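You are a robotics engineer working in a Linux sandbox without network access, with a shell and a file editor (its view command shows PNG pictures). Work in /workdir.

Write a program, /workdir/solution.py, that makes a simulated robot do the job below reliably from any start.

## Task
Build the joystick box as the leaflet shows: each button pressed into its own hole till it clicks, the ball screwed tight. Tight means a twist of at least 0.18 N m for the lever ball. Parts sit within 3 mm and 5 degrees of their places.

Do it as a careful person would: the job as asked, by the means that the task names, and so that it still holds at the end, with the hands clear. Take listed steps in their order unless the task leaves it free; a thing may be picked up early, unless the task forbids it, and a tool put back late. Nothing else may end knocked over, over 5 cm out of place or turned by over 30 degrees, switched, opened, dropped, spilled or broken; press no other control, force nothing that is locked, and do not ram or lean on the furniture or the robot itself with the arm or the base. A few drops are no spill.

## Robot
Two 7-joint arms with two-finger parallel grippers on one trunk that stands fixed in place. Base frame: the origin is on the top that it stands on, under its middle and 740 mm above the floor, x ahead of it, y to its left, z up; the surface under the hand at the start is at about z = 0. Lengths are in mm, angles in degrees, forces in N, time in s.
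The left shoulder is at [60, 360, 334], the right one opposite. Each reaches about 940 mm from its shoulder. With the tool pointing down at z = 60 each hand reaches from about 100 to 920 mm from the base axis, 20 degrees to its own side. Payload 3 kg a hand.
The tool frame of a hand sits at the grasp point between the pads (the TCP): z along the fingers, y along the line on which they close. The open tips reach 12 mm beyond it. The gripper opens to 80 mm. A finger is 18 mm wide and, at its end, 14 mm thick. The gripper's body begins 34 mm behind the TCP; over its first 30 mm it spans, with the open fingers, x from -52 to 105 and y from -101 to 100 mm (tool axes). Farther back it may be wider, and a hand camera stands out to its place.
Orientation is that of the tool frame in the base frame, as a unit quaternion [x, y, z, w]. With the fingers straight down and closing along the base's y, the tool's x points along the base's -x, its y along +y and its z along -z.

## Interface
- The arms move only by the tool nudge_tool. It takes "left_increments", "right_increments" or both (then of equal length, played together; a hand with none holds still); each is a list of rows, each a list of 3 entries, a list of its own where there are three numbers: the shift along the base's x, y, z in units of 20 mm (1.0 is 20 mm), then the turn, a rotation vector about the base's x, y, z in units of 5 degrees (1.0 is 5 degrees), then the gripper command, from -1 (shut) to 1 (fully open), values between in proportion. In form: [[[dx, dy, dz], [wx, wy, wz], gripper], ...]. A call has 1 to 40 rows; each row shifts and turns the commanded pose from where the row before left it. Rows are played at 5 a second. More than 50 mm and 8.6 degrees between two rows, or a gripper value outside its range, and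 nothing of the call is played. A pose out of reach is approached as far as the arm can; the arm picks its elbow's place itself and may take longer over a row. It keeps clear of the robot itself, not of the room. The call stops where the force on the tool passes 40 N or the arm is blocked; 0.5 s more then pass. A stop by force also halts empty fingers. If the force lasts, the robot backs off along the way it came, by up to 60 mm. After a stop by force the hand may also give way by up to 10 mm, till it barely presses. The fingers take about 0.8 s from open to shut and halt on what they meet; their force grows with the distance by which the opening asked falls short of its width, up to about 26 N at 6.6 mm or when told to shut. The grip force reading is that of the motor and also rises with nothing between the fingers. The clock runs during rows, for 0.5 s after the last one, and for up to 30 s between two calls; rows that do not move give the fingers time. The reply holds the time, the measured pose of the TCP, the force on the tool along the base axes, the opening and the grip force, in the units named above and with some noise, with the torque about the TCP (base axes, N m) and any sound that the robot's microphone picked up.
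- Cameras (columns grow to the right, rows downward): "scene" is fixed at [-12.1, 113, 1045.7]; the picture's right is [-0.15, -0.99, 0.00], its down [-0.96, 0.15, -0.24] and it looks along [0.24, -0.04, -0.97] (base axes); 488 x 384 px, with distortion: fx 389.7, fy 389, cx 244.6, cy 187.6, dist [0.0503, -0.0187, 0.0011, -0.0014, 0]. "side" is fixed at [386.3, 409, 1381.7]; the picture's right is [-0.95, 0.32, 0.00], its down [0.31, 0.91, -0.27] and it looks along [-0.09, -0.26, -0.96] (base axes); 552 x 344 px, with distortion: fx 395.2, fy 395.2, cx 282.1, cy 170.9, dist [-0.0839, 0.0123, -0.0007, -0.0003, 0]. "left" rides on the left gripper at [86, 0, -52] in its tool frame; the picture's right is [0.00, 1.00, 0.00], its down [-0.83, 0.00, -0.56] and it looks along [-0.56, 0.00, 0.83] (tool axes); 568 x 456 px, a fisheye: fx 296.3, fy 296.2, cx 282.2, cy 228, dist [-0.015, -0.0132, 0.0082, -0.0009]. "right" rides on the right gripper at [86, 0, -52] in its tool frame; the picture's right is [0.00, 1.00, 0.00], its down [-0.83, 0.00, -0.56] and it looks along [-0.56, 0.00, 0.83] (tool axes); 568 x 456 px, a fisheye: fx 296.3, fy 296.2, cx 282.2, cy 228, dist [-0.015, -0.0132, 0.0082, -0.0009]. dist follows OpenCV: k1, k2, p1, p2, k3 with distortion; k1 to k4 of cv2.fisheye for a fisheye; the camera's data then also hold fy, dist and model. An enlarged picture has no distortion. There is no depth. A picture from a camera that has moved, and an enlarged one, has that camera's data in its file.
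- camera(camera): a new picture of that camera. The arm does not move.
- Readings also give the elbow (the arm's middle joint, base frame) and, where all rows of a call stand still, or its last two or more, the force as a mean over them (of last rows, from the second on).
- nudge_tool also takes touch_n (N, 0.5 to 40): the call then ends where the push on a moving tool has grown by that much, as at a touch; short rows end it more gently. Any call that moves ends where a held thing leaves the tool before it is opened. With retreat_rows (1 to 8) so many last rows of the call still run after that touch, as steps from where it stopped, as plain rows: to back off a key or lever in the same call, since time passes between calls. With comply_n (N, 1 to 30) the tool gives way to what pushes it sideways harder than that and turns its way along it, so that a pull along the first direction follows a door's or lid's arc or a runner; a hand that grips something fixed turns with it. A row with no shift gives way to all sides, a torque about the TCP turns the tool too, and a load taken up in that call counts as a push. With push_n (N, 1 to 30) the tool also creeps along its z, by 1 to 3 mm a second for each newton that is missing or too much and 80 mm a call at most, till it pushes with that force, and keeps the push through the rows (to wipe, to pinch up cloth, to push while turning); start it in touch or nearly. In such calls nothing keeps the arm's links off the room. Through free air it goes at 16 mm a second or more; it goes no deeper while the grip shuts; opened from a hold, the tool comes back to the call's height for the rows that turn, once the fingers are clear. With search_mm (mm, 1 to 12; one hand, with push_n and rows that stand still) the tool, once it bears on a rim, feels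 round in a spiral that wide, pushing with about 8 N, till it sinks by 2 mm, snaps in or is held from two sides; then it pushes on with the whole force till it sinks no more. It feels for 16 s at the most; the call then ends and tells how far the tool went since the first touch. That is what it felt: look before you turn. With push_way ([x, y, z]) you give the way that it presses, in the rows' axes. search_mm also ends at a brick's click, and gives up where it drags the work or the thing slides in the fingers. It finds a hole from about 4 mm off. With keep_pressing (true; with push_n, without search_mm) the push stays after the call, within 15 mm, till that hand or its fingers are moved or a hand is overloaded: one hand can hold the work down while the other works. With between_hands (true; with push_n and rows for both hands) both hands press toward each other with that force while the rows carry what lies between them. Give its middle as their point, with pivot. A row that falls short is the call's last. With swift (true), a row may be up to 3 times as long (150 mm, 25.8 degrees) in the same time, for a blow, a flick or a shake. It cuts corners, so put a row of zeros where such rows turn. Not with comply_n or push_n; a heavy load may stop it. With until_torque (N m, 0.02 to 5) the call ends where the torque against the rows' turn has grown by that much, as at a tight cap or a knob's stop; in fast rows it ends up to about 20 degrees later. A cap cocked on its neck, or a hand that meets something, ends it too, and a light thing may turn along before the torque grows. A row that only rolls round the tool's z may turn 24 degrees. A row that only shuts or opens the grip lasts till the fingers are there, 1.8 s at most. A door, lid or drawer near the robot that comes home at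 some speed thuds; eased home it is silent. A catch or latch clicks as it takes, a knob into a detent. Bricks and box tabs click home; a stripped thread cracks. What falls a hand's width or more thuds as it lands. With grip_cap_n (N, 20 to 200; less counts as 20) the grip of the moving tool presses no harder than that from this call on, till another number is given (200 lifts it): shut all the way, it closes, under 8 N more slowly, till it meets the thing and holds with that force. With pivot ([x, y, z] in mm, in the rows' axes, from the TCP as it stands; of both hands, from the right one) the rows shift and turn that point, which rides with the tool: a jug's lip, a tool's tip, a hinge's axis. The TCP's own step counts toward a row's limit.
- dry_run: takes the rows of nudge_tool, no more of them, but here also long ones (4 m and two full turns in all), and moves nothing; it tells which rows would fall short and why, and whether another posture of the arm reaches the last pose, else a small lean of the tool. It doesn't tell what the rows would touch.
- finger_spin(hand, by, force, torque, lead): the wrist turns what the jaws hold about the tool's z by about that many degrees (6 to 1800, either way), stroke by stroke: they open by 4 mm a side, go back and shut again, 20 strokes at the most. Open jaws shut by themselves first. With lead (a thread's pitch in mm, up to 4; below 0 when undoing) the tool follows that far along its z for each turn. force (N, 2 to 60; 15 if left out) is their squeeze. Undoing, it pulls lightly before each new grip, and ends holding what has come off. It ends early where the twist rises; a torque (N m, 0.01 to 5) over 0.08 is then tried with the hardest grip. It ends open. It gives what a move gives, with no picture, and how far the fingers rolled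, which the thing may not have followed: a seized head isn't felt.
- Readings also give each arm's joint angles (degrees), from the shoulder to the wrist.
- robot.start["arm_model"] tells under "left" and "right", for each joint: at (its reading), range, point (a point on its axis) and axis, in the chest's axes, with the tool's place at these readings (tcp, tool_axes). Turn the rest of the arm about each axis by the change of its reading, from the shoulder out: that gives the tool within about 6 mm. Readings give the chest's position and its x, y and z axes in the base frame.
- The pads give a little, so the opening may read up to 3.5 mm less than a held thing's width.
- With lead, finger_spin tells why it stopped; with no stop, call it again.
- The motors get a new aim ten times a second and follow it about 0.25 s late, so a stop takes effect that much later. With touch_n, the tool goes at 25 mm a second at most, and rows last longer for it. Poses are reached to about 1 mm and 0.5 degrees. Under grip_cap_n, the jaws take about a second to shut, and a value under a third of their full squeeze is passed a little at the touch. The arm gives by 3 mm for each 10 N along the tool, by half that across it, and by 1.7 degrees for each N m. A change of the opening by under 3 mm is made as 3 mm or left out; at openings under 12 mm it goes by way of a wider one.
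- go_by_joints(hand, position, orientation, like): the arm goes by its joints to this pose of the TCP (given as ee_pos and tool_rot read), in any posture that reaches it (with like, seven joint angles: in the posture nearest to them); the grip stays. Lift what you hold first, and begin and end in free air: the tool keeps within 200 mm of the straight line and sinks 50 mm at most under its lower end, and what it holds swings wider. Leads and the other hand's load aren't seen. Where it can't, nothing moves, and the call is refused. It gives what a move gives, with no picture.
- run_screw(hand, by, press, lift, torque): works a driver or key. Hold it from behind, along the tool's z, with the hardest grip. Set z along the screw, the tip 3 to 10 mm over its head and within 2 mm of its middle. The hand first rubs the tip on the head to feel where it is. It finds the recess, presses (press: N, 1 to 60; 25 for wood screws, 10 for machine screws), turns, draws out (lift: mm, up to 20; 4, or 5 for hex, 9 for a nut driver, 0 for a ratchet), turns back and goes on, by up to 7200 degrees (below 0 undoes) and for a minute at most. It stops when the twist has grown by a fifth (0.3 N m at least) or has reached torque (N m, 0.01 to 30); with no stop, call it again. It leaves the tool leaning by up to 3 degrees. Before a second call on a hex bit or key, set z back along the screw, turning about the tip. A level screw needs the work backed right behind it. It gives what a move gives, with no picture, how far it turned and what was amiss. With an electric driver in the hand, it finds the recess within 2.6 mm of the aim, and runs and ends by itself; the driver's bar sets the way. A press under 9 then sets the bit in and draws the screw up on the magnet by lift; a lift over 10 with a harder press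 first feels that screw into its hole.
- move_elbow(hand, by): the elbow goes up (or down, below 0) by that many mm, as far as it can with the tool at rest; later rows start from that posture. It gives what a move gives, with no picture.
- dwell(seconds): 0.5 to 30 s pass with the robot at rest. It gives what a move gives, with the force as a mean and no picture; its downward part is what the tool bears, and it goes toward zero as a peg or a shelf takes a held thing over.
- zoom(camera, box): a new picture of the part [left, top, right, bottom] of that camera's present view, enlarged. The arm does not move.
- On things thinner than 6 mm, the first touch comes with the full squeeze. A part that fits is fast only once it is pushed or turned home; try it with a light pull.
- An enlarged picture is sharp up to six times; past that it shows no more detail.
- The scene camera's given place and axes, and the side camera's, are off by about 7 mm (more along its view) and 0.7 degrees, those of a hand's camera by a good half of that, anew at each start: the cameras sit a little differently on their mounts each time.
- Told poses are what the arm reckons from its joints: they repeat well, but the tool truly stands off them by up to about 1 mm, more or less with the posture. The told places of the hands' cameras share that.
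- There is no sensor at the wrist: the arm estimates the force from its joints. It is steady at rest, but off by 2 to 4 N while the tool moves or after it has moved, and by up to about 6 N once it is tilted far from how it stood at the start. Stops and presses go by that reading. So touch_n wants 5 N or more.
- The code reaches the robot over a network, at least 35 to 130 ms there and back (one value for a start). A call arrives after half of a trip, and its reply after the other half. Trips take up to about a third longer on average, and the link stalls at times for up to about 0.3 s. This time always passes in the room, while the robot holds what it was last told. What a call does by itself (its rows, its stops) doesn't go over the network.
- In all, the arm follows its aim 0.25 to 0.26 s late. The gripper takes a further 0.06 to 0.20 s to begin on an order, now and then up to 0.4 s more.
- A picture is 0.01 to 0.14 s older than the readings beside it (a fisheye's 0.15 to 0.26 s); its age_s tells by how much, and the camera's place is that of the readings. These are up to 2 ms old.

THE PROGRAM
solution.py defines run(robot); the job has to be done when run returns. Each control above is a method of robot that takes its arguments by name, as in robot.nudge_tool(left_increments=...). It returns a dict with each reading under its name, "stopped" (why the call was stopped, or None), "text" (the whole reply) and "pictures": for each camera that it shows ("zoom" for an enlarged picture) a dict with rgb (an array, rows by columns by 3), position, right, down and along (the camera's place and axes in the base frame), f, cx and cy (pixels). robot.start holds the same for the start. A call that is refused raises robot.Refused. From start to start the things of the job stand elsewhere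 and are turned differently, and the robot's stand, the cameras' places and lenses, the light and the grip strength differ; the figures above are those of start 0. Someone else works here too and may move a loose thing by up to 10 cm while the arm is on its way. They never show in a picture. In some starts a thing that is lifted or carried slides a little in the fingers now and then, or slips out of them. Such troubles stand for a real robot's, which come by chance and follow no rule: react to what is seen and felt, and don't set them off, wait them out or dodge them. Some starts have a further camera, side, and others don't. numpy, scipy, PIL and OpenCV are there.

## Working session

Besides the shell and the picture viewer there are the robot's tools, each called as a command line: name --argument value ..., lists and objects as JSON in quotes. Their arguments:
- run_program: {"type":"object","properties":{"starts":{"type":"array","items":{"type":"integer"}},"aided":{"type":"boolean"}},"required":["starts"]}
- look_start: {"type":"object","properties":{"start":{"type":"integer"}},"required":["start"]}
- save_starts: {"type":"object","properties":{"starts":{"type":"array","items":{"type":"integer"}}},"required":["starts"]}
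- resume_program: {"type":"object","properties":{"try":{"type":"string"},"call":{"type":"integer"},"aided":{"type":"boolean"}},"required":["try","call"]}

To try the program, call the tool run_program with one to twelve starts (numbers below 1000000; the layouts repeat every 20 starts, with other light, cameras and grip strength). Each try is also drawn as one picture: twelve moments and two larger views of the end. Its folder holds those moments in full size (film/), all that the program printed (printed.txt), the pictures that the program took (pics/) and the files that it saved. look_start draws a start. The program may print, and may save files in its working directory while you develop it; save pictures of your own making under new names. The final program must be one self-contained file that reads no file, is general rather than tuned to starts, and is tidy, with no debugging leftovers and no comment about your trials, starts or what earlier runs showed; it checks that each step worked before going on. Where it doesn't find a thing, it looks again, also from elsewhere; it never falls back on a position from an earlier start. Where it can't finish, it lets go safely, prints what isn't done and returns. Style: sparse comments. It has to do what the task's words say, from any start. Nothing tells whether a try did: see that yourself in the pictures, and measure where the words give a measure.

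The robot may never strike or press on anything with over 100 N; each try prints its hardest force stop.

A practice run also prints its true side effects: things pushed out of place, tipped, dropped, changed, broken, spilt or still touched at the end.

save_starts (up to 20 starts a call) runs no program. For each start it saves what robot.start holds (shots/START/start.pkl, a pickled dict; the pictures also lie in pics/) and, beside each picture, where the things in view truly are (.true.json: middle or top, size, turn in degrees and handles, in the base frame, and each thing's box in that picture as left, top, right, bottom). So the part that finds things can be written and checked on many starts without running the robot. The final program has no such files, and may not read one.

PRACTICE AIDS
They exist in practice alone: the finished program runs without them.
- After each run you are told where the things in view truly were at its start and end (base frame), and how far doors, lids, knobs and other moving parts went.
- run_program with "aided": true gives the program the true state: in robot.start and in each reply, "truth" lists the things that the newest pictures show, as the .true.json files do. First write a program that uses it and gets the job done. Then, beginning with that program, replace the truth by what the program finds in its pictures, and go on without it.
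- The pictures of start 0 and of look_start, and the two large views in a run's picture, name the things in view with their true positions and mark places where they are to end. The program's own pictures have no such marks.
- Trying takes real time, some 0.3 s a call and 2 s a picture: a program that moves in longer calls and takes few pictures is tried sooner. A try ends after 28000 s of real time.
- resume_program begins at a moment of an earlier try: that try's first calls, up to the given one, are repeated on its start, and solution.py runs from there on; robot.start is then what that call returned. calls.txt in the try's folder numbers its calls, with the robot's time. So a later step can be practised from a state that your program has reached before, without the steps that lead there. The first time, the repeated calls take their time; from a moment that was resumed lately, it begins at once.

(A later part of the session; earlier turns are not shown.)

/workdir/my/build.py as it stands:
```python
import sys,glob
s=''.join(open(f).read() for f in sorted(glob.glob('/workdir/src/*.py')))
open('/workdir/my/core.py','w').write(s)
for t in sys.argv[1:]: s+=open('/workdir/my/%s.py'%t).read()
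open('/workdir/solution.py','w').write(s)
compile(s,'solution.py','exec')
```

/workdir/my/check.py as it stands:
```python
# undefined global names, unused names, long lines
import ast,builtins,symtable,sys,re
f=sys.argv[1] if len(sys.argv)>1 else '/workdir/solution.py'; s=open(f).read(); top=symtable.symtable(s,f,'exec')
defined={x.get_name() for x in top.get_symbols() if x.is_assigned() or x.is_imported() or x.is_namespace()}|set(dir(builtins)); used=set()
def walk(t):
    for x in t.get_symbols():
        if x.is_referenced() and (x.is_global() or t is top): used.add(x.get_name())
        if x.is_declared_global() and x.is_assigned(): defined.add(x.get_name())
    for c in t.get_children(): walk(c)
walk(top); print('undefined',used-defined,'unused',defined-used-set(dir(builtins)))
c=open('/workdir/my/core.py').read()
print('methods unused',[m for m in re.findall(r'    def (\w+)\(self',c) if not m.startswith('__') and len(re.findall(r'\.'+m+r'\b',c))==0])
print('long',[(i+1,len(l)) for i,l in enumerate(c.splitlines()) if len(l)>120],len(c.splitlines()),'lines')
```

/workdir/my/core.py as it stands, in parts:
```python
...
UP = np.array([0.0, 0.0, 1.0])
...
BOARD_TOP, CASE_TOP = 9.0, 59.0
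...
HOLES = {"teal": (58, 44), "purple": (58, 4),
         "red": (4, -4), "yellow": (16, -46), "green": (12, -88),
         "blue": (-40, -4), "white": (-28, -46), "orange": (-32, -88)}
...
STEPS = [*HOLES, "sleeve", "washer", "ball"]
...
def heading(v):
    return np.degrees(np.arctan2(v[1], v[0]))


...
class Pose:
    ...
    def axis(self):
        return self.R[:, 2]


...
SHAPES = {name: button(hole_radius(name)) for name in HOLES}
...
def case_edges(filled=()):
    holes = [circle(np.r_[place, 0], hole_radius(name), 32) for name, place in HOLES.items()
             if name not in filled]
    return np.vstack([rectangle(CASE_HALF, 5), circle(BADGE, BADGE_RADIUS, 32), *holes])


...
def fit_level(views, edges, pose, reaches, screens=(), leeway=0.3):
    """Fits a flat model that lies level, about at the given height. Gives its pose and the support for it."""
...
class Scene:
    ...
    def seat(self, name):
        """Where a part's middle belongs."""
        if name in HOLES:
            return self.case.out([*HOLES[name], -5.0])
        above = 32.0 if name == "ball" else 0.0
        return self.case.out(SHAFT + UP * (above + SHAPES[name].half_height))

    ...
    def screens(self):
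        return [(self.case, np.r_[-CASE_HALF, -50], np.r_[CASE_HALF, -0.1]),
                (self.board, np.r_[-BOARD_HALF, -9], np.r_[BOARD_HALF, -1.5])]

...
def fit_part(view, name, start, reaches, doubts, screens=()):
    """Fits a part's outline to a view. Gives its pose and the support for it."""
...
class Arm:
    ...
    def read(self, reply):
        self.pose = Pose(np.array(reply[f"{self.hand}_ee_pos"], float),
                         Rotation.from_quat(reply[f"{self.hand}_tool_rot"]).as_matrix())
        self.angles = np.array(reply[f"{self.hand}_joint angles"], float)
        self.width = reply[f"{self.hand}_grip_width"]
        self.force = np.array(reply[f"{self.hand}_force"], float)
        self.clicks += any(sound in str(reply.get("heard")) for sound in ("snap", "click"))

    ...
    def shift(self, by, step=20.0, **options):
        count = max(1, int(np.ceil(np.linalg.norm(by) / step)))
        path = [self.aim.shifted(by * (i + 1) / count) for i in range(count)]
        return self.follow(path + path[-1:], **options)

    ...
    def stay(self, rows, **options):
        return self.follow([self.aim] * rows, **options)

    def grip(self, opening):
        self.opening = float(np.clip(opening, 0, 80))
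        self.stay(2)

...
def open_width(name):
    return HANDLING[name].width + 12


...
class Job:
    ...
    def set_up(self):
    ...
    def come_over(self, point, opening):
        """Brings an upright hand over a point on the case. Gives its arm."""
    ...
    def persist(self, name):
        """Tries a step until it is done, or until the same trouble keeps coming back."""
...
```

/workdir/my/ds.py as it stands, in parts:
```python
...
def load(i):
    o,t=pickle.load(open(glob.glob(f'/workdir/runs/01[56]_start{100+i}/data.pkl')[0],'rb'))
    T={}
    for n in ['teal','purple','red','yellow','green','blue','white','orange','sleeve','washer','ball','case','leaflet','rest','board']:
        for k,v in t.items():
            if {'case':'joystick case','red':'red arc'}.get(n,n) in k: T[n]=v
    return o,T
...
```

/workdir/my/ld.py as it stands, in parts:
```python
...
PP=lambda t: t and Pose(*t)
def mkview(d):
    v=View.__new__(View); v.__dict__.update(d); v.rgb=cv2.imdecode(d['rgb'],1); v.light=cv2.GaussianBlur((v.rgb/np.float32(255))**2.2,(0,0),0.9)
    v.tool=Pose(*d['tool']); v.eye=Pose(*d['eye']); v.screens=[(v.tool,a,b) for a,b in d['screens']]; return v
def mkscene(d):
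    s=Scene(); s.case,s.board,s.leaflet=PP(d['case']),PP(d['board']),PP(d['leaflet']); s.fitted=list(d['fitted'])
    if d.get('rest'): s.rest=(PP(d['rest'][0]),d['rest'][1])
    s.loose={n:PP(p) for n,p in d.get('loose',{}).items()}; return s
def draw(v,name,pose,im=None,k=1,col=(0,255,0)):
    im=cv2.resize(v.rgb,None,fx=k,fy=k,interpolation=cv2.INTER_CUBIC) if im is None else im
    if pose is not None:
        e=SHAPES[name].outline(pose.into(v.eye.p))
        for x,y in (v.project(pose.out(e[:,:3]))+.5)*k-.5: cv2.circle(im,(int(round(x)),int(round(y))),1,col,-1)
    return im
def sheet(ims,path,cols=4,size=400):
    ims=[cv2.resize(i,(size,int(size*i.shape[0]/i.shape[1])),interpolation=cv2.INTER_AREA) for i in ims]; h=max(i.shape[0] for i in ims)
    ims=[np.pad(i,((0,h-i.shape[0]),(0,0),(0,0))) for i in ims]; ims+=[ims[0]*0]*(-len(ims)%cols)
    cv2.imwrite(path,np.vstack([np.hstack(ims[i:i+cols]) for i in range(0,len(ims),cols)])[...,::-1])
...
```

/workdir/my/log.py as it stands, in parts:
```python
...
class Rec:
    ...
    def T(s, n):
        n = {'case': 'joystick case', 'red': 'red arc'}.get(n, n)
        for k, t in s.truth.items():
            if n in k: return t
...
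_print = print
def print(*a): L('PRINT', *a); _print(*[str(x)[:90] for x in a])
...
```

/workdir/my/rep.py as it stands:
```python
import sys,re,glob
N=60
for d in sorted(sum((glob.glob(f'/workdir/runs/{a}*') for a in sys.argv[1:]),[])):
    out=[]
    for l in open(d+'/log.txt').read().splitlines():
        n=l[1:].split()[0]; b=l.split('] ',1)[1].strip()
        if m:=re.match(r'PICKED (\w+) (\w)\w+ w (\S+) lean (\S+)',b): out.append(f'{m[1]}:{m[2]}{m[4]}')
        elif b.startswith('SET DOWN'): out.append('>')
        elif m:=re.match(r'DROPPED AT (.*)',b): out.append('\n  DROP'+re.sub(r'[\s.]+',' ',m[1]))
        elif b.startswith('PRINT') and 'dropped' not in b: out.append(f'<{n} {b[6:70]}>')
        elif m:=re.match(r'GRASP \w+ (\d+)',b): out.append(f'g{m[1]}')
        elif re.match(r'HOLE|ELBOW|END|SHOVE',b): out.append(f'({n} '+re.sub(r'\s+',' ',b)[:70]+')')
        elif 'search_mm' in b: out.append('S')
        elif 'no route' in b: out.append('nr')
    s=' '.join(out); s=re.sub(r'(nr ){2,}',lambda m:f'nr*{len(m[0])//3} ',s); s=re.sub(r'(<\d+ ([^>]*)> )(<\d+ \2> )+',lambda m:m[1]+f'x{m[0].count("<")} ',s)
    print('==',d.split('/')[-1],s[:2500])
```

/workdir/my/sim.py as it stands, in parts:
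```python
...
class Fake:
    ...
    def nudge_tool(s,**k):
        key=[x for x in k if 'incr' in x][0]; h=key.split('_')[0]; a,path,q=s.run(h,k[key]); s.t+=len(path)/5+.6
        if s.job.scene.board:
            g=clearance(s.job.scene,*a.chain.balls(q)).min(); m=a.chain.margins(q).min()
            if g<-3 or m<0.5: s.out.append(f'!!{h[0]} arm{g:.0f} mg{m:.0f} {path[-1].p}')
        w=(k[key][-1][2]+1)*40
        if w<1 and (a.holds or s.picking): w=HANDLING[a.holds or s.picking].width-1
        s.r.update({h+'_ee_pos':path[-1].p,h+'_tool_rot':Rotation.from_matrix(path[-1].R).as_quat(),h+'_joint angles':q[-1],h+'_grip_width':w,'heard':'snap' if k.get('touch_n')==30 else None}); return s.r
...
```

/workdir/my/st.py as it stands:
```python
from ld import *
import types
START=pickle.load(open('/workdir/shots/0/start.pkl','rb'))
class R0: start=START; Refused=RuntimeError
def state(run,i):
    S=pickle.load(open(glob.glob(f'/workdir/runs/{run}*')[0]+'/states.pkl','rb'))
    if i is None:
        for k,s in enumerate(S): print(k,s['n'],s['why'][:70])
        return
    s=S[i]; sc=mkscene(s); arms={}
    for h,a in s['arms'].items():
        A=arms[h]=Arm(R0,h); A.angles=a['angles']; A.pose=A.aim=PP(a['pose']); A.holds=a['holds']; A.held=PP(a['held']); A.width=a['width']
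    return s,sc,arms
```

```bash
cd /workdir && python3 my/rep.py 038 && cp -r src my/src_ctx9 && grep -h "finger_spin" runs/038*/log.txt | cut -c1-260
```

```text
== 038_start680 g17 teal:l65 > g0 teal:l-0 g1 purple:l-0 g0 red:l0 g0 yellow:l0 g0 green:l0 g1 blue:l-0 g2 white:l-5 g0 orange:l0 g0 sleeve:l-0 S g3 washer:r5 S g5 ball:l-0 <673 the ball part slipped out of the fingers> g25 ball:l-110 (709 HOLE [-9.5 0.8 3. ] tilt 142 141) > g12 <735 the ball part slipped out of the fingers> g13 ball:l-15 (802 HOLE [ 0. 10. 0.] tilt 90 50) > g13 ball:l65 (848 ELBOW right [ 23.3 -29.7 -7.4 118.9 13.9 62. -27.2] gap -2) (855 HOLE [ 1.1 6.4 -7.6] tilt 93 114) > g2 ball:l-0 (904 HOLE [-2.1 5.3 -8.3] tilt 74 74) > g2 ball:l0 (948 HOLE [-4.4 -2.6 -8.6] tilt 59 61) > g0 ball:l0 S (994 END 11 cpu 129 mem 280)
== 038_start681 g1 teal:l0 g1 purple:l0 g0 red:l0 g0 yellow:l0 g1 <316 the green part slipped out of the fingers> g21 green:l-130 > g15 green:l60 > g0 green:l-0 g13 blue:r60 <537 the blue part slipped out of the fingers> g12 blue:r55 > g0 blue:r0 g1 white:l-0 g19 orange:l-100 > g15 orange:l60 <794 the orange part slipped out of the fingers> g25 orange:l-95 > g12 orange:l-40 <929 the orange part slipped out of the fingers> g27 orange:l170 > g19 orange:l160 > nr g12 <1053 the orange part is no longer where it was seen> g13 orange:l60 > g0 orange:l0 g2 sleeve:l5 g2 washer:r0 g10 ball:l10 > g0 ball:l-0 (1307 END 11 cpu 335 mem 325)
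== 038_start682 g0 teal:r0 g0 purple:r-0 g2 red:l-5 g1 yellow:r-0 g1 green:r-0 g1 blue:r5 g1 white:l-0 g3 orange:l-5 g3 sleeve:l10 g2 washer:r5 S g3 ball:l-0 S (646 END 11 cpu 54 mem 240)
== 038_start683 g0 teal:r0 g1 purple:r0 g1 red:l-0 g1 yellow:l-0 g1 green:l0 g0 blue:l-0 g1 white:l-0 g1 orange:l0 g1 sleeve:l0 g2 washer:r5 S g3 ball:l-0 (633 END 11 cpu 65 mem 241)
== 038_start684 g0 teal:r-0 g0 <186 the purple part was not gripped> g0 purple:r-0 g1 red:l-0 g0 yellow:l-0 g0 green:l0 g0 blue:l-0 g1 white:l-0 g0 orange:l-0 g5 sleeve:r-10 g4 washer:r0 S > g7 washer:r0 S > g7 washer:r0 g20 ball:l15 > g2 ball:r0 (824 END 11 cpu 119 mem 259)
== 038_start685 g0 teal:r-0 g0 purple:r-0 g18 red:l-80 > g14 red:l60 > g0 red:l0 g13 yellow:r60 > g1 yellow:l0 g1 green:l-5 g0 blue:l-0 g0 white:l-0 g1 orange:r0 g1 sleeve:l-0 g2 washer:r5 g1 ball:l0 (725 END 11 cpu 109 mem 238)
== 038_start686 g0 teal:r-0 S g1 purple:r0 g5 <246 the red part is no longer where it was seen> g2 red:l-5 g3 yellow:r10 g2 green:l0 g0 blue:l-0 (532 ELBOW left [ 54.7 25.1 27.6 128.9 14.3 19.7 -64.9] gap -0) g4 white:l-20 g1 orange:r0 g2 sleeve:l-0 g1 washer:r-0 S g1 ball:l0 (805 END 11 cpu 84 mem 249)
== 038_start687 g2 teal:l0 g0 purple:l-0 g17 red:l-80 > g11 red:l-35 > g0 red:l0 g2 yellow:l0 g3 green:r0 g0 <409 the blue part is no longer where it was seen> g1 blue:r5 g18 white:l-90 > g11 white:l-35 > g0 white:l0 g0 orange:l-0 g1 sleeve:l-0 g2 washer:r5 g3 ball:l0 (747 END 11 cpu 168 mem 246)
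== 038_start688 g0 teal:r0 g1 purple:r-0 g2 red:l-5 g0 yellow:l0 g0 green:l0 g0 <346 the blue part is no longer where it was seen> g0 blue:l-0 g3 white:l-10 g1 orange:r0 g1 sleeve:l-0 g2 washer:r5 S g2 ball:l0 (658 END 11 cpu 61 mem 237)
== 038_start689 g0 teal:r0 g0 purple:r-0 g2 red:l-5 g16 yellow:r65 > g0 yellow:r0 g18 green:l-85 > g11 green:l-35 > g0 green:l0 <446 the green part slipped out of the fingers> g15 green:l65 > g0 green:l0 g0 blue:l-0 g1 white:l-0 g2 orange:r-0 g1 sleeve:r10 g1 washer:r5 g2 ball:l0 (863 END 11 cpu 129 mem 274)
[988 1193]      finger_spin {'hand': 'left', 'by': 1800, 'force': 15, 'torque': 0.25, 'lead': 1.0} [371.7, 219.0, 108.3] F [-0.8, 0.4, -2.1] w 51.3 None  [1070.0]
[989 1240]      finger_spin {'hand': 'left', 'by': 1800, 'force': 15, 'torque': 0.25, 'lead': 1.0} [371.9, 219.3, 105.3] F [0.6, 1.2, -0.9] w 52.0 None the twist at the wrist rose to the torque asked for [365.0]
[1301 1665]      finger_spin {'hand': 'left', 'by': 1800, 'force': 15, 'torque': 0.25, 'lead': 1.0} [374.3, 172.3, 107.1] F [-0.5, 2.0, 0.1] w 51.3 None  [1060.0]
[1302 1713]      finger_spin {'hand': 'left', 'by': 1800, 'force': 15, 'torque': 0.25, 'lead': 1.0} [374.5, 172.1, 106.2] F [-0.9, 1.2, -1.1] w 50.9 None the twist at the wrist rose to the torque asked for [388.0]
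[638 746]      finger_spin {'hand': 'left', 'by': 1800, 'force': 15, 'torque': 0.25, 'lead': 1.0} [374.7, 174.0, 107.2] F [0.8, -0.4, 0.9] w 51.0 None  [1060.0]
[639 794]      finger_spin {'hand': 'left', 'by': 1800, 'force': 15, 'torque': 0.25, 'lead': 1.0} [374.9, 174.0, 104.9] F [1.9, 1.1, 0.6] w 51.0 None the twist at the wrist rose to the torque asked for [379.0]
[627 788]      finger_spin {'hand': 'left', 'by': 1800, 'force': 15, 'torque': 0.25, 'lead': 1.0} [374.2, 170.2, 107.1] F [-0.1, 0.2, 0.9] w 51.6 None  [1060.0]
[628 833]      finger_spin {'hand': 'left', 'by': 1800, 'force': 15, 'torque': 0.25, 'lead': 1.0} [373.5, 170.6, 105.6] F [0.4, -0.3, -1.7] w 51.8 None the twist at the wrist rose to the torque asked for [364.0]
[818 956]      finger_spin {'hand': 'right', 'by': 1800, 'force': 15, 'torque': 0.25, 'lead': 1.0} [323.9, 223.2, 108.4] F [-1.8, 0.4, -1.0] w 51.9 None  [1050.0]
[819 1002]      finger_spin {'hand': 'right', 'by': 1800, 'force': 15, 'torque': 0.25, 'lead': 1.0} [323.5, 223.2, 107.7] F [-0.5, 0.7, -0.2] w 52.2 None the twist at the wrist rose to the torque asked for [389.0]
[719 858]      finger_spin {'hand': 'left', 'by': 1800, 'force': 15, 'torque': 0.25, 'lead': 1.0} [373.7, 173.2, 107.2] F [0.3, -2.7, 0.8] w 51.0 None  [1060.0]
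[720 905]      finger_spin {'hand': 'left', 'by': 1800, 'force': 15, 'torque': 0.25, 'lead': 1.0} [373.9, 173.1, 105.5] F [0.7, -1.3, 0.7] w 50.8 None the twist at the wrist rose to the torque asked for [379.0]
[778 883]      finger_spin {'hand': 'left', 'by': 1800, 'force': 15, 'torque': 0.25, 'lead': 1.0} [371.2, 71.4, 107.8] F [-2.2, -1.5, 0.5] w 51.7 None  [1080.0]
[779 920]      finger_spin {'hand': 'left', 'by': 1800, 'force': 15, 'torque': 0.25, 'lead': 1.0} [370.6, 71.5, 106.1] F [-0.9, 0.8, 0.3] w 51.9 None the twist at the wrist rose to the torque asked for [342.0]
[741 953]      finger_spin {'hand': 'left', 'by': 1800, 'force': 15, 'torque': 0.25, 'lead': 1.0} [373.6, 172.4, 106.8] F [-2.1, -1.0, -0.2] w 51.0 None  [1060.0]
[742 1000]      finger_spin {'hand': 'left', 'by': 1800, 'force': 15, 'torque': 0.25, 'lead': 1.0} [373.4, 172.3, 105.0] F [-0.3, -0.9, 0.7] w 50.8 None the twist at the wrist rose to the torque asked for [364.0]
[652 763]      finger_spin {'hand': 'left', 'by': 1800, 'force': 15, 'torque': 0.25, 'lead': 1.0} [373.0, 172.1, 106.4] F [1.3, -0.2, -1.1] w 51.7 None  [1040.0]
[653 818]      finger_spin {'hand': 'left', 'by': 1800, 'force': 15, 'torque': 0.25, 'lead': 1.0} [372.6, 172.1, 105.3] F [0.6, -1.9, 0.0] w 51.3 None the twist at the wrist rose to the torque asked for [389.0]
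[838 975]      finger_spin {'hand': 'left', 'by': 1800, 'force': 15, 'torque': 0.25, 'lead': 1.0} [373.9, 73.0, 107.6] F [0.9, -0.6, 0.1] w 51.0 None  [1080.0]
[839 1011]      finger_spin {'hand': 'left', 'by': 1800, 'force': 15, 'torque': 0.25, 'lead': 1.0} [373.7, 72.9, 105.1] F [0.5, -1.0, -0.3] w 51.3 None the twist at the wrist rose to the torque asked for [342.0]
```

```bash
cd /workdir && awk '/PICKED sleeve/{f=1} f' runs/038_start684/log.txt | grep -v "examine" | cut -c1-230 | head -70
```

```text
[540 606] PICKED sleeve right w 13.8 lean -10 q [63.8 59.3  0.1 61.7 -8.  51.5 42.9]
[557 616]   held [ 2.1  0.  10.9] -> [ 1.4 -0.1 10.8] lean -9.8 -> -10.6 sup 0.69 err [-0.1  1.9 -0.1] tilt 1.0 0
[557 616]   case [335.  135.6  58.8] -0.1 sup 0.92 err [-1.   0.6]
[558 617]     settled [-0.  -0.1  0.4] aim [0. 0. 0.] rot [-0.2 -0.1 -0. ]
[559 621]      nudge_tool {'touch_n': 7} [323.5, 223.7, 87.5] F [0.6, 4.9, 2.3] w 13.8 None  []
[562 624]   over seat 0.06210053888186451 0.61 true [ 0.8 -0.6  0.2] 0
[590 645] GRASP washer 4
[594 651]      nudge_tool {'touch_n': 10} [274.9, 361.1, 33.5] F [1.5, 0.2, -1.5] w 49.8 None  []
[594 651]     settled [-0.3 -0.2 -0. ] aim [0. 0. 0.] rot [ 0.1 -0.1  0. ]
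[597 656] PICKED washer right w 36.6 lean 0 q [ 39.7  69.9  57.2  68.5 -57.4  69.6 -45.7]
[621 674]   held [ 0.1 -0.  11.6] -> [-0.3 -0.1 11.3] lean 0.0 -> -0.1 sup 0.63 err [ 0.2  1.  -0.2] tilt 0.3 0
[621 674]   case [335.8 135.2  59.2] -0.0 sup 0.91 err [-0.2  0.2]
[622 676]     settled [ 0.1  0.  -0.3] aim [0. 0. 0.] rot [-0.3 -0.2 -0.2]
[623 677]      nudge_tool {'touch_n': 7} [324.1, 223.3, 100.3] F [0.0, 0.1, 1.3] w 36.3 None stopped in row 5 (right hand): TOUCH; the commanded  []
[624 683]      nudge_tool {'push_n': 6, 'search_mm': 4, 'push_way': [0, 0, -1]} [325.0, 222.7, 100.0] F [-0.2, 1.6, 0.3] w 36.3 None stopped in row 3 (right hand): it sank and bears again, or is held from two side [[1.0, -1.0, -0.
[626 684]   held [-0.3 -0.1 11.3] -> [ 0.   0.1 11. ] lean -0.1 -> 31.9 sup 0.56 err [0.3 0.3 0.3] tilt 31.6 29
[643 700]      nudge_tool {'touch_n': 6} [421.4, -161.7, 24.7] F [0.1, 1.2, -0.6] w 36.3 None  []
[645 703] SET DOWN [ 398.1 -139.3   81.2]
[651 708] GRASP washer 7
[655 713]      nudge_tool {'touch_n': 10} [425.0, -166.1, 21.9] F [-0.2, 1.1, 0.7] w 50.4 None  []
[655 713]     settled [ 0.2 -0.3  0.4] aim [ 0.  0. -0.] rot [-0.1  0.1  0. ]
[658 719] PICKED washer right w 36.3 lean 0 q [ 27.4   8.    0.6 153.5  -0.4  18.6 -46.6]
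[669 727]   held [-0.3  0.  11.9] -> [-0.6 -0.2 11.9] lean 0.1 -> 0.2 sup 0.66 err [0.1 0.4 0.4] tilt 0.1 0
[669 727]   case [335.6 135.3  59.1] 0.0 sup 0.92 err [-0.4  0.3]
[670 728]     settled [-0.1 -0.1  0. ] aim [0. 0. 0.] rot [ 0.2  0.  -0.1]
[671 730]      nudge_tool {'touch_n': 7} [323.7, 223.7, 101.0] F [0.3, -0.8, 2.6] w 36.0 None stopped in row 4 (right hand): TOUCH; the commanded  []
[672 736]      nudge_tool {'push_n': 6, 'search_mm': 4, 'push_way': [0, 0, -1]} [324.7, 221.8, 100.8] F [-2.7, 3.5, 2.2] w 35.7 None stopped in row 3 (right hand): it sank and bears again, or is held from two side [[1.3, -2.0, -0.
[674 737]   held [-0.6 -0.2 11.9] -> [-0.8  0.  12.1] lean 0.2 -> 32.2 sup 0.58 err [-0.2  1.5 -0.4] tilt 31.6 29
[685 750]      nudge_tool {'touch_n': 6} [425.6, -160.6, 25.0] F [0.1, 0.1, -0.8] w 35.7 None  []
[687 753] SET DOWN [ 425.5 -127.7   81.3]
[692 757] GRASP washer 7
[696 762]      nudge_tool {'touch_n': 10} [425.3, -166.8, 22.0] F [-0.8, 0.7, -1.3] w 49.8 None  []
[696 762]     settled [-0.  -0.5  0.5] aim [ 0.  0. -0.] rot [-0.1  0.1 -0.1]
[699 767] PICKED washer right w 36.9 lean 0 q [ 24.6   8.    3.  153.4  -1.2  18.7 -16.1]
[713 776]   held [-0.4  0.  12. ] -> [-0.6 -0.2 11.9] lean 0.1 -> 0.1 sup 0.63 err [ 0.4  0.1 -0.3] tilt 0.1 0
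[713 776]   case [335.8 135.1  59. ] -0.0 sup 0.90 err [-0.2  0.1]
[717 781]     settled [-0.1  0.2  0.1] aim [0.4 0.4 0.3] rot [ 0.2 -0.  -0.1]
[718 784]      nudge_tool {'touch_n': 7} [323.9, 223.0, 80.5] F [0.9, 0.3, 0.0] w 36.9 None  []
[721 786]   over seat 1.1984536729542299 0.66 true [ 0.1 -0.1  0. ] 0
[743 811] GRASP ball 20
[747 816]      nudge_tool {'touch_n': 10} [298.2, 477.8, 25.8] F [-0.9, 0.8, -0.2] w 47.1 None  []
[747 816]     settled [0.1 0.4 0.4] aim [0. 0. 0.] rot [-0.1 -0.2  0. ]
[750 822] PICKED ball left w 33.3 lean 15 q [-25.1  -5.5  -2.4 167.8   4.7  32.4   5.6]
[772 843]      nudge_tool {'touch_n': 6} [325.2, -141.1, 25.6] F [-0.8, 0.8, 1.0] w 33.3 None stopped in row 5 (left hand): TOUCH; the commanded p []
[774 846] SET DOWN [ 329.4 -156.9   88.8]
[789 864]     POSTURE [ 325.1 -140.8   89.5] [ 39.6   0.3   0.  165.9   0.   13.8 -42.9] [-13.2  -0.1  13.3  -0.    0.8   0.1  -0.8] None
[790 865] GRASP ball 2
[794 870]      nudge_tool {'touch_n': 10} [324.5, -140.7, 24.6] F [-1.1, 1.1, -1.0] w 45.9 None  []
[794 870]     settled [-0.1 -0.2 -0.6] aim [0. 0. 0.] rot [0.2 0.2 0.1]
[797 875] PICKED ball right w 33.6 lean 0 q [ 27.2  -0.8  12.6 166.    0.   14.9 -42.7]
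[810 884]   held [-0.1 -0.  -0.7] -> [-0.5 -0.1 -0.4] lean 0.2 -> 0.2 sup 0.83 err [-0.2  0.3 -0.6] tilt 0.2 0
[810 884]   case [335.7 135.4  58.8] 0.0 sup 0.92 err [-0.3  0.4]
[815 890]     settled [ 0.2  0.1 -0.6] aim [ 0.6 -0.6 -0.1] rot [-0.  -0.2 -0.1]
[816 891]      nudge_tool {'touch_n': 7} [323.8, 222.8, 110.8] F [-0.1, 0.0, -1.1] w 33.6 None stopped in row 5 (right hand): TOUCH; the commanded  []
[817 891]   held [-0.5 -0.1 -0.4] -> [-0.8 -0.  -0.2] lean 0.2 -> 0.2 sup 0.81 err [-0.2  0.6 -0. ] tilt 0.2 0
[818 956]      finger_spin {'hand': 'right', 'by': 1800, 'force': 15, 'torque': 0.25, 'lead': 1.0} [323.9, 223.2, 108.4] F [-1.8, 0.4, -1.0] w 51.9 None  [1050.0]
[819 1002]      finger_spin {'hand': 'right', 'by': 1800, 'force': 15, 'torque': 0.25, 'lead': 1.0} [323.5, 223.2, 107.7] F [-0.5, 0.7, -0.2] w 52.2 None the twist at the wrist rose to the torque asked for [389.0]
[822 1005]   over seat 1.429152411543626 0.90 true [ 0.4 -0.4  0.7] 0
[824 1012] END 11 cpu 119 mem 259
```

```bash
cd /workdir && grep -n "" runs/038_start684/log.txt | awk -F'[][ ]' '$2>=170 && $2<=187' | cut -c1-210 | head -14; tail -12 runs/038_start683/calls.txt | cut -c1-150
```

```text
38:[170 186]      nudge_tool {'touch_n': 30} [393.7, 180.1, 82.8] F [-2.2, -3.9, 16.8] w 0.0 None  []
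39:[171 188]      nudge_tool {'touch_n': 30} [393.7, 180.2, 82.8] F [-2.9, -4.7, 19.0] w 0.0 None  []
40:[172 190]      nudge_tool {'touch_n': 30} [393.8, 180.3, 82.5] F [-4.0, -6.1, 23.1] w 0.0 None  []
41:[173 191]      nudge_tool {'touch_n': 30} [393.8, 180.2, 81.6] F [-4.2, -8.3, 23.8] w 0.0 snap  []
42:[179 196] GRASP purple 0
43:[181 198]   examine purple like [377.2 -48.3  24. ] tilt 0 sup 0.83 err [0.2 0.7 0. ] 0
44:[183 201]      nudge_tool {'touch_n': 10} [377.4, -48.4, 36.8] F [0.4, 1.3, 0.5] w 39.9 None  []
45:[183 201]     settled [ 0.2 -0.1 -0.2] aim [0. 0. 0.] rot [-0.1 -0.  -0.1]
46:[186 206] PRINT the purple part was not gripped
621 718.1 s zoom
622 719.8 s nudge_tool
623 720.9 s nudge_tool
624 722.6 s nudge_tool
625 722.7 s zoom
626 787.5 s finger_spin
627 833.1 s finger_spin
628 834.4 s nudge_tool
629 835.8 s nudge_tool
630 836.0 s zoom
631 836.2 s dry_run
632 840.9 s nudge_tool
```

```bash
cd /workdir && python3 my/rep.py 033 035 038 | grep -o "washer:[lr]-\?[0-9]*\( S\)*\( >\)\?" | sed 's/washer:[lr]-\?[0-9]*/w/' | sort | uniq -c; python3 my/rep.py 033 035 038 | grep -o "sleeve:[lr]-\?[0-9]*\( S\)*\( >\)\?" | sed 's/sleeve:[lr]-\?[0-9]*/s/' | sort | uniq -c;  python3 my/rep.py 033 035 038 | grep -o "ball:[lr]-\?[0-9]*\( S\)*\( >\)\?" | sed 's/ball:[lr]-\?[0-9]*/b/' | sort | uniq -c; python3 my/rep.py 033 035 038 | grep -o "<[0-9]* [^>]*>" | sed 's/<[0-9]* the [a-z]* //' | sort | uniq -c
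```

```text
     12 w
     18 w S
      3 w S >
      1 w S S
     24 s
      6 s S
     45 b
      7 b >
      5 b S
      7 part is no longer where it was seen>
      2 part is not in its place>
     14 part slipped out of the fingers>
      2 part was not gripped>
```

```bash
cd /workdir/my && cat > d9.py <<'EOF'
from st import *
arr=lambda s: np.array([float(x) for x in re.split(r'[ ,]+',s.strip())])
ims=[]
for d in sorted(sum((glob.glob(f'/workdir/runs/{a}*') for a in ('033','035','038')),[])):
    L=open(d+'/log.txt').read().splitlines(); D=pickle.load(open(d+'/dump.pkl','rb'))
    for e in D:
        if e['kind']!='held' or e['name']!='washer': continue
        after=[l for l in L if e['n']<int(l[1:].split()[0])<=e['n']+8 and ('touch_n\': 7' in l or 'search' in l)]
        if not after: continue
        v=mkview(e['view']); sc=mkscene(e)
        case,_=fit_level([v],case_edges(list(HOLES)),Pose(np.r_[sc.case.p[:2],CASE_TOP],sc.case.R),(6,4,2,1.2,1),[(Pose(sc.seat(n),np.eye(3)),-SHAPES[n].half_size,SHAPES[n].half_size) for n in HOLES]+[(v.tool@PP(e['pose']),-SHAPES['washer'].half_size,SHAPES['washer'].half_size)],leeway=1)
        sc.case=case; seat=sc.seat('sleeve'); w=v.tool@PP(e['pose'])
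        scr=sc.screens()+[(w,-SHAPES['washer'].half_size,SHAPES['washer'].half_size)]
        p,sup=fit_part(v,'sleeve',Pose(seat,np.eye(3)),(2.5,1.5,1,.7),lambda p: np.r_[(p.p-seat)/[1.5,1.5,.2],p.axis[:2]/0.01],scr)
        t=arr(re.search(r'\} \[([^\]]*)\]',after[0])[1]); s='ok' if 'TOUCH' not in after[0] else 'touch'
        if len(after)>1 and 'search' in after[1]:
            u=arr(re.search(r'\} \[([^\]]*)\]',after[1])[1]); s+=f' went {u-t} tool {((u-t)@v.tool.R)[:2]}'
        print(d[-3:],e['n'],f'yaw {heading(-v.tool.R[:,0]):4.0f} sleeve',(p.p-seat)[:2],f'{sup:.2f}','tool',((p.p-seat)@v.tool.R)[:2],f'z {t[2]}',s)
        if len(ims)<8: ims.append(draw(v,'sleeve',p,draw(v,'washer',w)))
sheet(ims,'/tmp/w.png',4,400)
EOF
python3 d9.py
```

```text
608 559 yaw  135 sleeve [-0.22 -0.15] 0.55 tool [-0.05  0.26] z 78.2 ok
609 664 yaw  105 sleeve [-0.27  0.67] 0.59 tool [-0.72  0.09] z 94.4 touch went [-1.  -1.2  0.5] tool [0.94 1.28]
609 673 yaw  105 sleeve [0.03 0.48] 0.62 tool [-0.46 -0.15] z 96.9 touch went [  0.7  -2.8 -21.8] tool [ 1.05 -0.01]
610 715 yaw  135 sleeve [-0.36  0.55] 0.57 tool [-0.65 -0.14] z 78.4 ok
611 605 yaw   90 sleeve [0.09 0.11] 0.52 tool [-0.11 -0.09] z 95.9 touch went [  0.4  -0.8 -24.9] tool [ 0.74 -0.28]
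612 586 yaw   75 sleeve [-0.42  0.46] 0.47 tool [-0.33  0.53] z 79.5 ok
613 677 yaw  120 sleeve [-0.38 -0.23] 0.55 tool [0.01 0.44] z 78.9 ok
614 733 yaw  135 sleeve [-0.2   0.49] 0.57 tool [-0.48 -0.21] z 99.4 touch went [ -0.7  -0.3 -27.9] tool [-2.65  0.68]
616 688 yaw  135 sleeve [-0.11  0.5 ] 0.48 tool [-0.43 -0.28] z 98.8 touch went [ -1.7  -5.5 -27.2] tool [2.62 5.03]
617 808 yaw   90 sleeve [0.35 0.17] 0.51 tool [-0.17 -0.35] z 98.7 touch went [  0.2  -1.  -27.3] tool [ 1.08 -0.2 ]
619 604 yaw  135 sleeve [0.26 0.57] 0.56 tool [-0.21 -0.59] z 98.8 touch went [ -1.8   0.5 -26.6] tool [-4.05  0.84]
601 749 yaw  120 sleeve [ 0.04 -0.23] 0.56 tool [0.22 0.08] z 78.8 ok
613 684 yaw  120 sleeve [ 0.03 -0.14] 0.59 tool [0.13 0.05] z 98.4 touch went [-0.2 -0.2 -2.6] tool [-0.16  0.27]
613 734 yaw   75 sleeve [ 0.19 -0.05] 0.54 tool [ 0.   -0.19] z 103.1 touch went [  0.5  -1.6 -31. ] tool [ 1.37 -0.88]
622 579 yaw  135 sleeve [-0.43  0.14] 0.59 tool [-0.4  0.2] z 98.5 touch went [ -0.7  -3.6 -26.4] tool [-0.41  2.97]
624 566 yaw  135 sleeve [-0.25  0.58] 0.59 tool [-0.58 -0.23] z 98.2 touch went [  0.2  -0.2 -26.4] tool [-1.94 -0.06]
625 795 yaw  120 sleeve [-0.26  0.03] 0.51 tool [-0.16  0.21] z 101.7 touch went [ -0.5   1.7 -29.2] tool [-1.55 -0.44]
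627 696 yaw  120 sleeve [-0.25  0.  ] 0.55 tool [-0.12  0.21] z 77.4 ok
634 810 yaw   90 sleeve [-0.12  0.21] 0.52 tool [-0.21  0.12] z 99.3 touch went [ -0.4   1.6 -27.9] tool [-1.79  0.31]
636 657 yaw  105 sleeve [0.08 0.38] 0.51 tool [-0.35 -0.17] z 99.1 touch went [ -0.2  -4.4 -26.9] tool [1.85 1.25]
637 650 yaw  135 sleeve [0.19 0.37] 0.56 tool [-0.13 -0.4 ] z 99.6 touch went [ -0.3   1.5 -27.3] tool [-3.57 -0.91]
638 557 yaw  105 sleeve [ 0.15 -0.1 ] 0.59 tool [ 0.13 -0.12] z 99.0 touch went [ -1.1   0.9 -27.2] tool [-3.53  0.74]
680 597 yaw  105 sleeve [0.26 0.22] 0.55 tool [-0.14 -0.31] z 99.5 touch went [ -3.7  -4.2 -27.5] tool [0.67 4.65]
681 1233 yaw  120 sleeve [-0.47  0.51] 0.56 tool [-0.67  0.15] z 80.1 ok
682 585 yaw  120 sleeve [0.26 0.43] 0.56 tool [-0.24 -0.44] z 99.0 touch went [  0.3  -0.9 -27.1] tool [-1.55  0.22]
683 584 yaw  135 sleeve [0.11 0.2 ] 0.63 tool [-0.06 -0.22] z 98.3 touch went [  1.1  -0.3 -26.6] tool [-1.47 -0.5 ]
684 621 yaw  135 sleeve [-0.3   0.13] 0.54 tool [-0.31  0.12] z 100.3 touch went [ 0.9 -0.6 -0.3] tool [ 1.06 -0.21]
684 669 yaw   90 sleeve [-0.04  0.53] 0.54 tool [-0.53  0.04] z 101.0 touch went [ 1.  -1.9 -0.2] tool [ 1.9 -1. ]
684 713 yaw   60 sleeve [0.23 0.95] 0.52 tool [-0.94  0.28] z 80.5 ok
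685 680 yaw  120 sleeve [-0.15  0.46] 0.55 tool [-0.47 -0.1 ] z 78.7 ok
686 734 yaw   75 sleeve [-0.04  0.44] 0.48 tool [-0.42  0.15] z 99.4 touch went [ -1.1   0.1 -27.7] tool [0.43 1.07]
687 693 yaw  120 sleeve [-0.09  0.55] 0.57 tool [-0.52 -0.2 ] z 78.8 ok
688 605 yaw  135 sleeve [0.02 0.48] 0.56 tool [-0.32 -0.35] z 98.1 touch went [ -2.   -1.6 -26.1] tool [-2.46  2.52]
689 791 yaw  120 sleeve [-0.21  0.29] 0.57 tool [-0.36  0.04] z 78.7 ok
```

View /tmp/w.png

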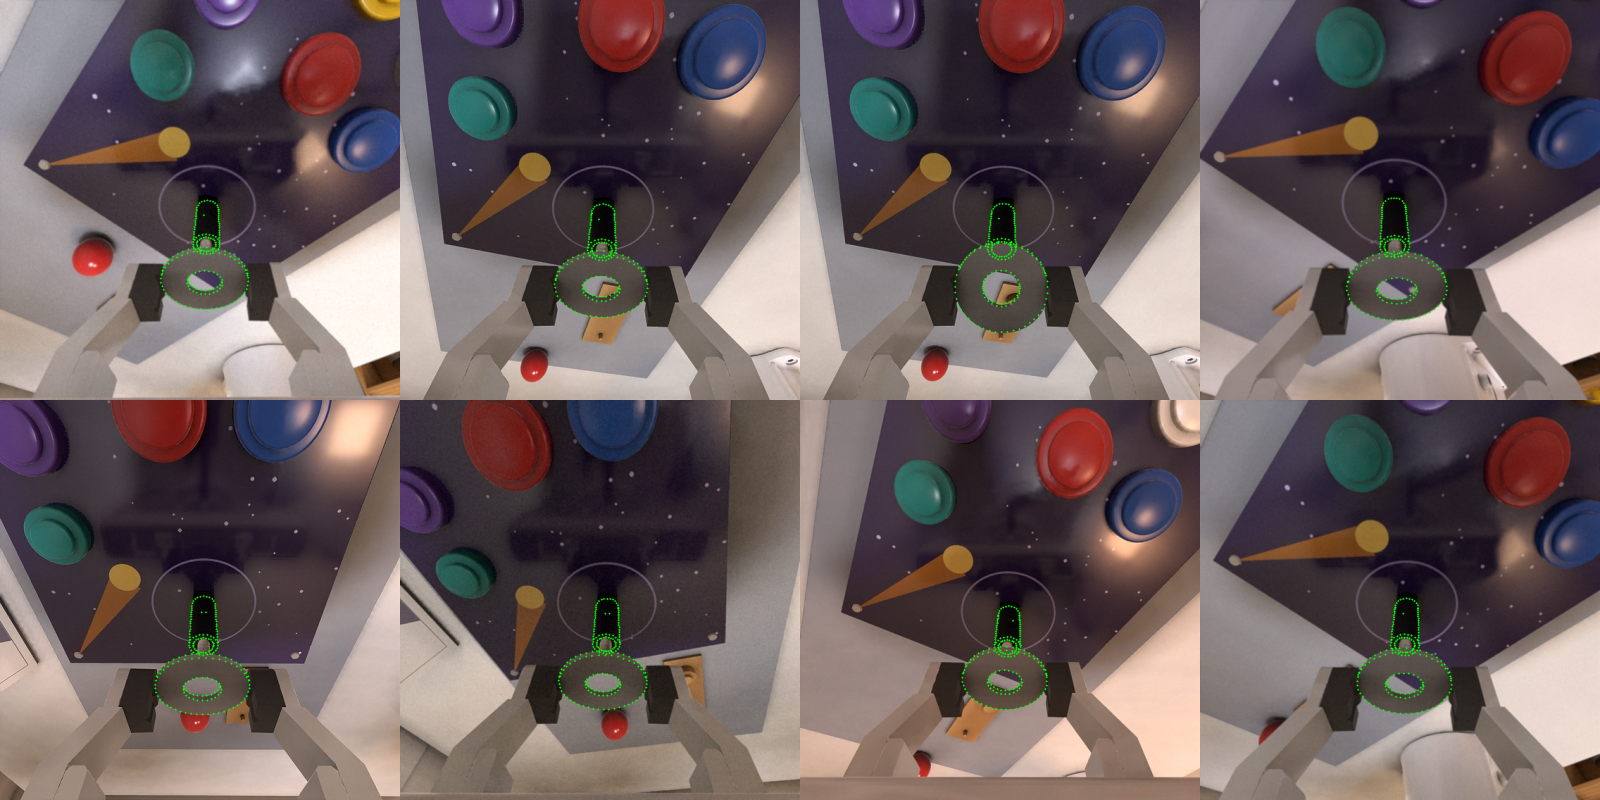

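```bash
cd /workdir && cat > solution.py <<'EOF'
import numpy as np
def run(robot):
    h = 'left'
    def row(turn, g): return [[0, 0, 0], [0, 0, turn / 5], g]
    r = robot.nudge_tool(left_increments=[row(0, -1)] * 8)
    base = r['left_torque'][2]
    ball = lambda r: [(t['centre'], t.get('turn'), {k: v for k, v in t.items() if k not in ('centre', 'name', 'box', 'size', 'turn')}) for t in r.get('truth', []) if 'ball' in t['name']]
    print('start', r['left_grip_width'], base, ball(robot.camera(camera='left')))
    out = []
    for i in range(22):
        r = robot.nudge_tool(left_increments=[row(0.3, -1), row(0.3, -1)] + [row(0, -1)] * 3)
        out.append(round(r['left_torque'][2] - base, 3))
    print('undoing, torque each 0.6 deg', out, ball(robot.camera(camera='left')))
EOF
python3 -c "compile(open('solution.py').read(),'s','exec')"
```

```text
(no output)
```

resume_program --try "038_start683" --call 627 --aided true

```text
start 683: the program ran to its end; ended at 792 s after 25 calls; force stops 0; side effects: none; picture: runs/039_start683/film.png
truly, at the start (base frame, mm): shaft sleeve middle [505.0, 216.0, 25.0], turned 128.0 degrees; dust washer middle [325.0, 311.0, 22.0], turned 90.0 degrees; large red arcade button middle [198.0, -265.0, 15.0], turned -46.0 degrees; large yellow arcade button middle [402.0, -281.0, 24.0], turned 164.0 degrees; large green arcade button middle [176.0, -37.0, 15.0], turned -112.0 degrees; large blue arcade button middle [331.0, -175.0, 24.0], turned 1.0 degrees; large white arcade button middle [116.0, -164.0, 15.0], turned 163.0 degrees; large orange arcade button middle [332.0, -339.0, 15.0], turned 44.0 degrees; small teal arcade button middle [492.0, -244.0, 24.0], turned -8.0 degrees; small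 purple arcade button middle [520.0, -6.0, 24.0], turned -116.0 degrees; lever ball middle [383.0, 389.0, 26.0], turned -13.0 degrees; joystick box leaflet middle [650.0, 85.0, 133.0], turned -90.0 degrees; joystick case middle [385.0, 85.0, 55.0], turned -90.0 degrees; grey project board middle [375.0, 85.0, 5.0], turned -90.0 degrees; peg rest middle [325.0, 345.0, 17.0], turned -90.0 degrees
truly, at the end (base frame, mm): shaft sleeve middle [374.0, 168.0, 75.0], turned 83.0 degrees; dust washer middle [374.0, 168.0, 60.0], turned 89.0 degrees; large red arcade button middle [390.0, 76.0, 54.0], turned -39.0 degrees; large yellow arcade button middle [402.0, 34.0, 54.0], turned 167.0 degrees; large green arcade button middle [398.0, -8.0, 54.0], turned -72.0 degrees; large blue arcade button middle [346.0, 76.0, 55.0], turned -40.0 degrees; large white arcade button middle [358.0, 34.0, 54.0], turned -73.0 degrees; large orange arcade button middle [354.0, -8.0, 54.0], turned 24.0 degrees; small teal arcade button middle [444.0, 124.0, 54.0], turned 11.0 degrees; small purple arcade button middle [444.0, 84.0, 54.0], turned -58.0 degrees; lever ball middle [337.0, 182.0, 76.0], turned -59.0 degrees; joystick case middle [386.0, 80.0, 55.0], turned -90.0 degrees; grey project board middle [375.0, 85.0, 5.0], turned -90.0 degrees; peg rest middle [325.0, 345.0, 17.0], turned -90.0 degrees; joystick box leaflet middle [650.0, 85.0, 133.0], turned -90.0 degrees
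start 0.0 -0.05 [([337.0, 182.0, 76.0], None, {'yaw': -59.0, 'tilt': 107, 'foot_top_z': [48.0, 104.0]})]
undoing, torque each 0.6 deg [0.01, -0.02, -0.01, 0.0, 0.01, 0.04, 0.03, 0.0, 0.02, -0.01, 0.02, 0.06, 0.01, 0.06, 0.05, 0.05, 0.07, 0.08, 0.06, 0.05, 0.03, 0.02] [([337.0, 182.0, 76.0], None, {'yaw': -59.0, 'tilt': 107, 'foot_top_z': [48.0, 104.0]})]
```

```bash
cd /workdir && cat > my/tight.py <<'EOF'


# ---------------- development only: measures the twist that the ball holds ----------------
def work(s):
    s.set_up()
    for name in STEPS[-3:]:
        s.persist(name)
    middle = s.scene.seat('ball')
    a = s.come_over(middle, open_width('ball'))
    a.shift(middle - a.aim.p, 5, touch_n=10); a.grip(0); a.stay(5)
    def step(by):
        r = RB.nudge_tool(**{a.hand + '_increments': [[[0, 0, 0], [0, 0, t / 5], -1] for t in (by / 2, by / 2, 0, 0, 0, 0)]}); a.read(r); a.aim = a.pose
        return r[a.hand + '_torque'][2]
    yaw = lambda: (RB.camera(camera=a.hand), RB.T('ball')['yaw'])[1]
    base = np.mean([step(0) for _ in range(3)]); out = [yaw()]
    sign = 1 if RB.start['left_ee_pos'][0] * 10 % 2 < 5 else -1
    for i in range(16):
        out.append((round(float(step(0.6 * WAY) - base), 2), yaw()))
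    _print('way', WAY, 'w', a.width, out)
    a.grip(50); a.shift(UP * 55)
Job.work = work
WAY = -1
EOF
python3 my/build.py log tight && python3 my/check.py
```

```text
undefined set() unused {'button', 'collections'}
methods unused []
long [] 1829 lines
```

```bash
cd /workdir && sed -i 's/^WAY = -1/WAY = 1/; /sign = 1 if/d' my/tight.py && python3 my/build.py log tight && python3 my/check.py
```

```text
undefined set() unused {'collections', 'button'}
methods unused []
long [] 1829 lines
```

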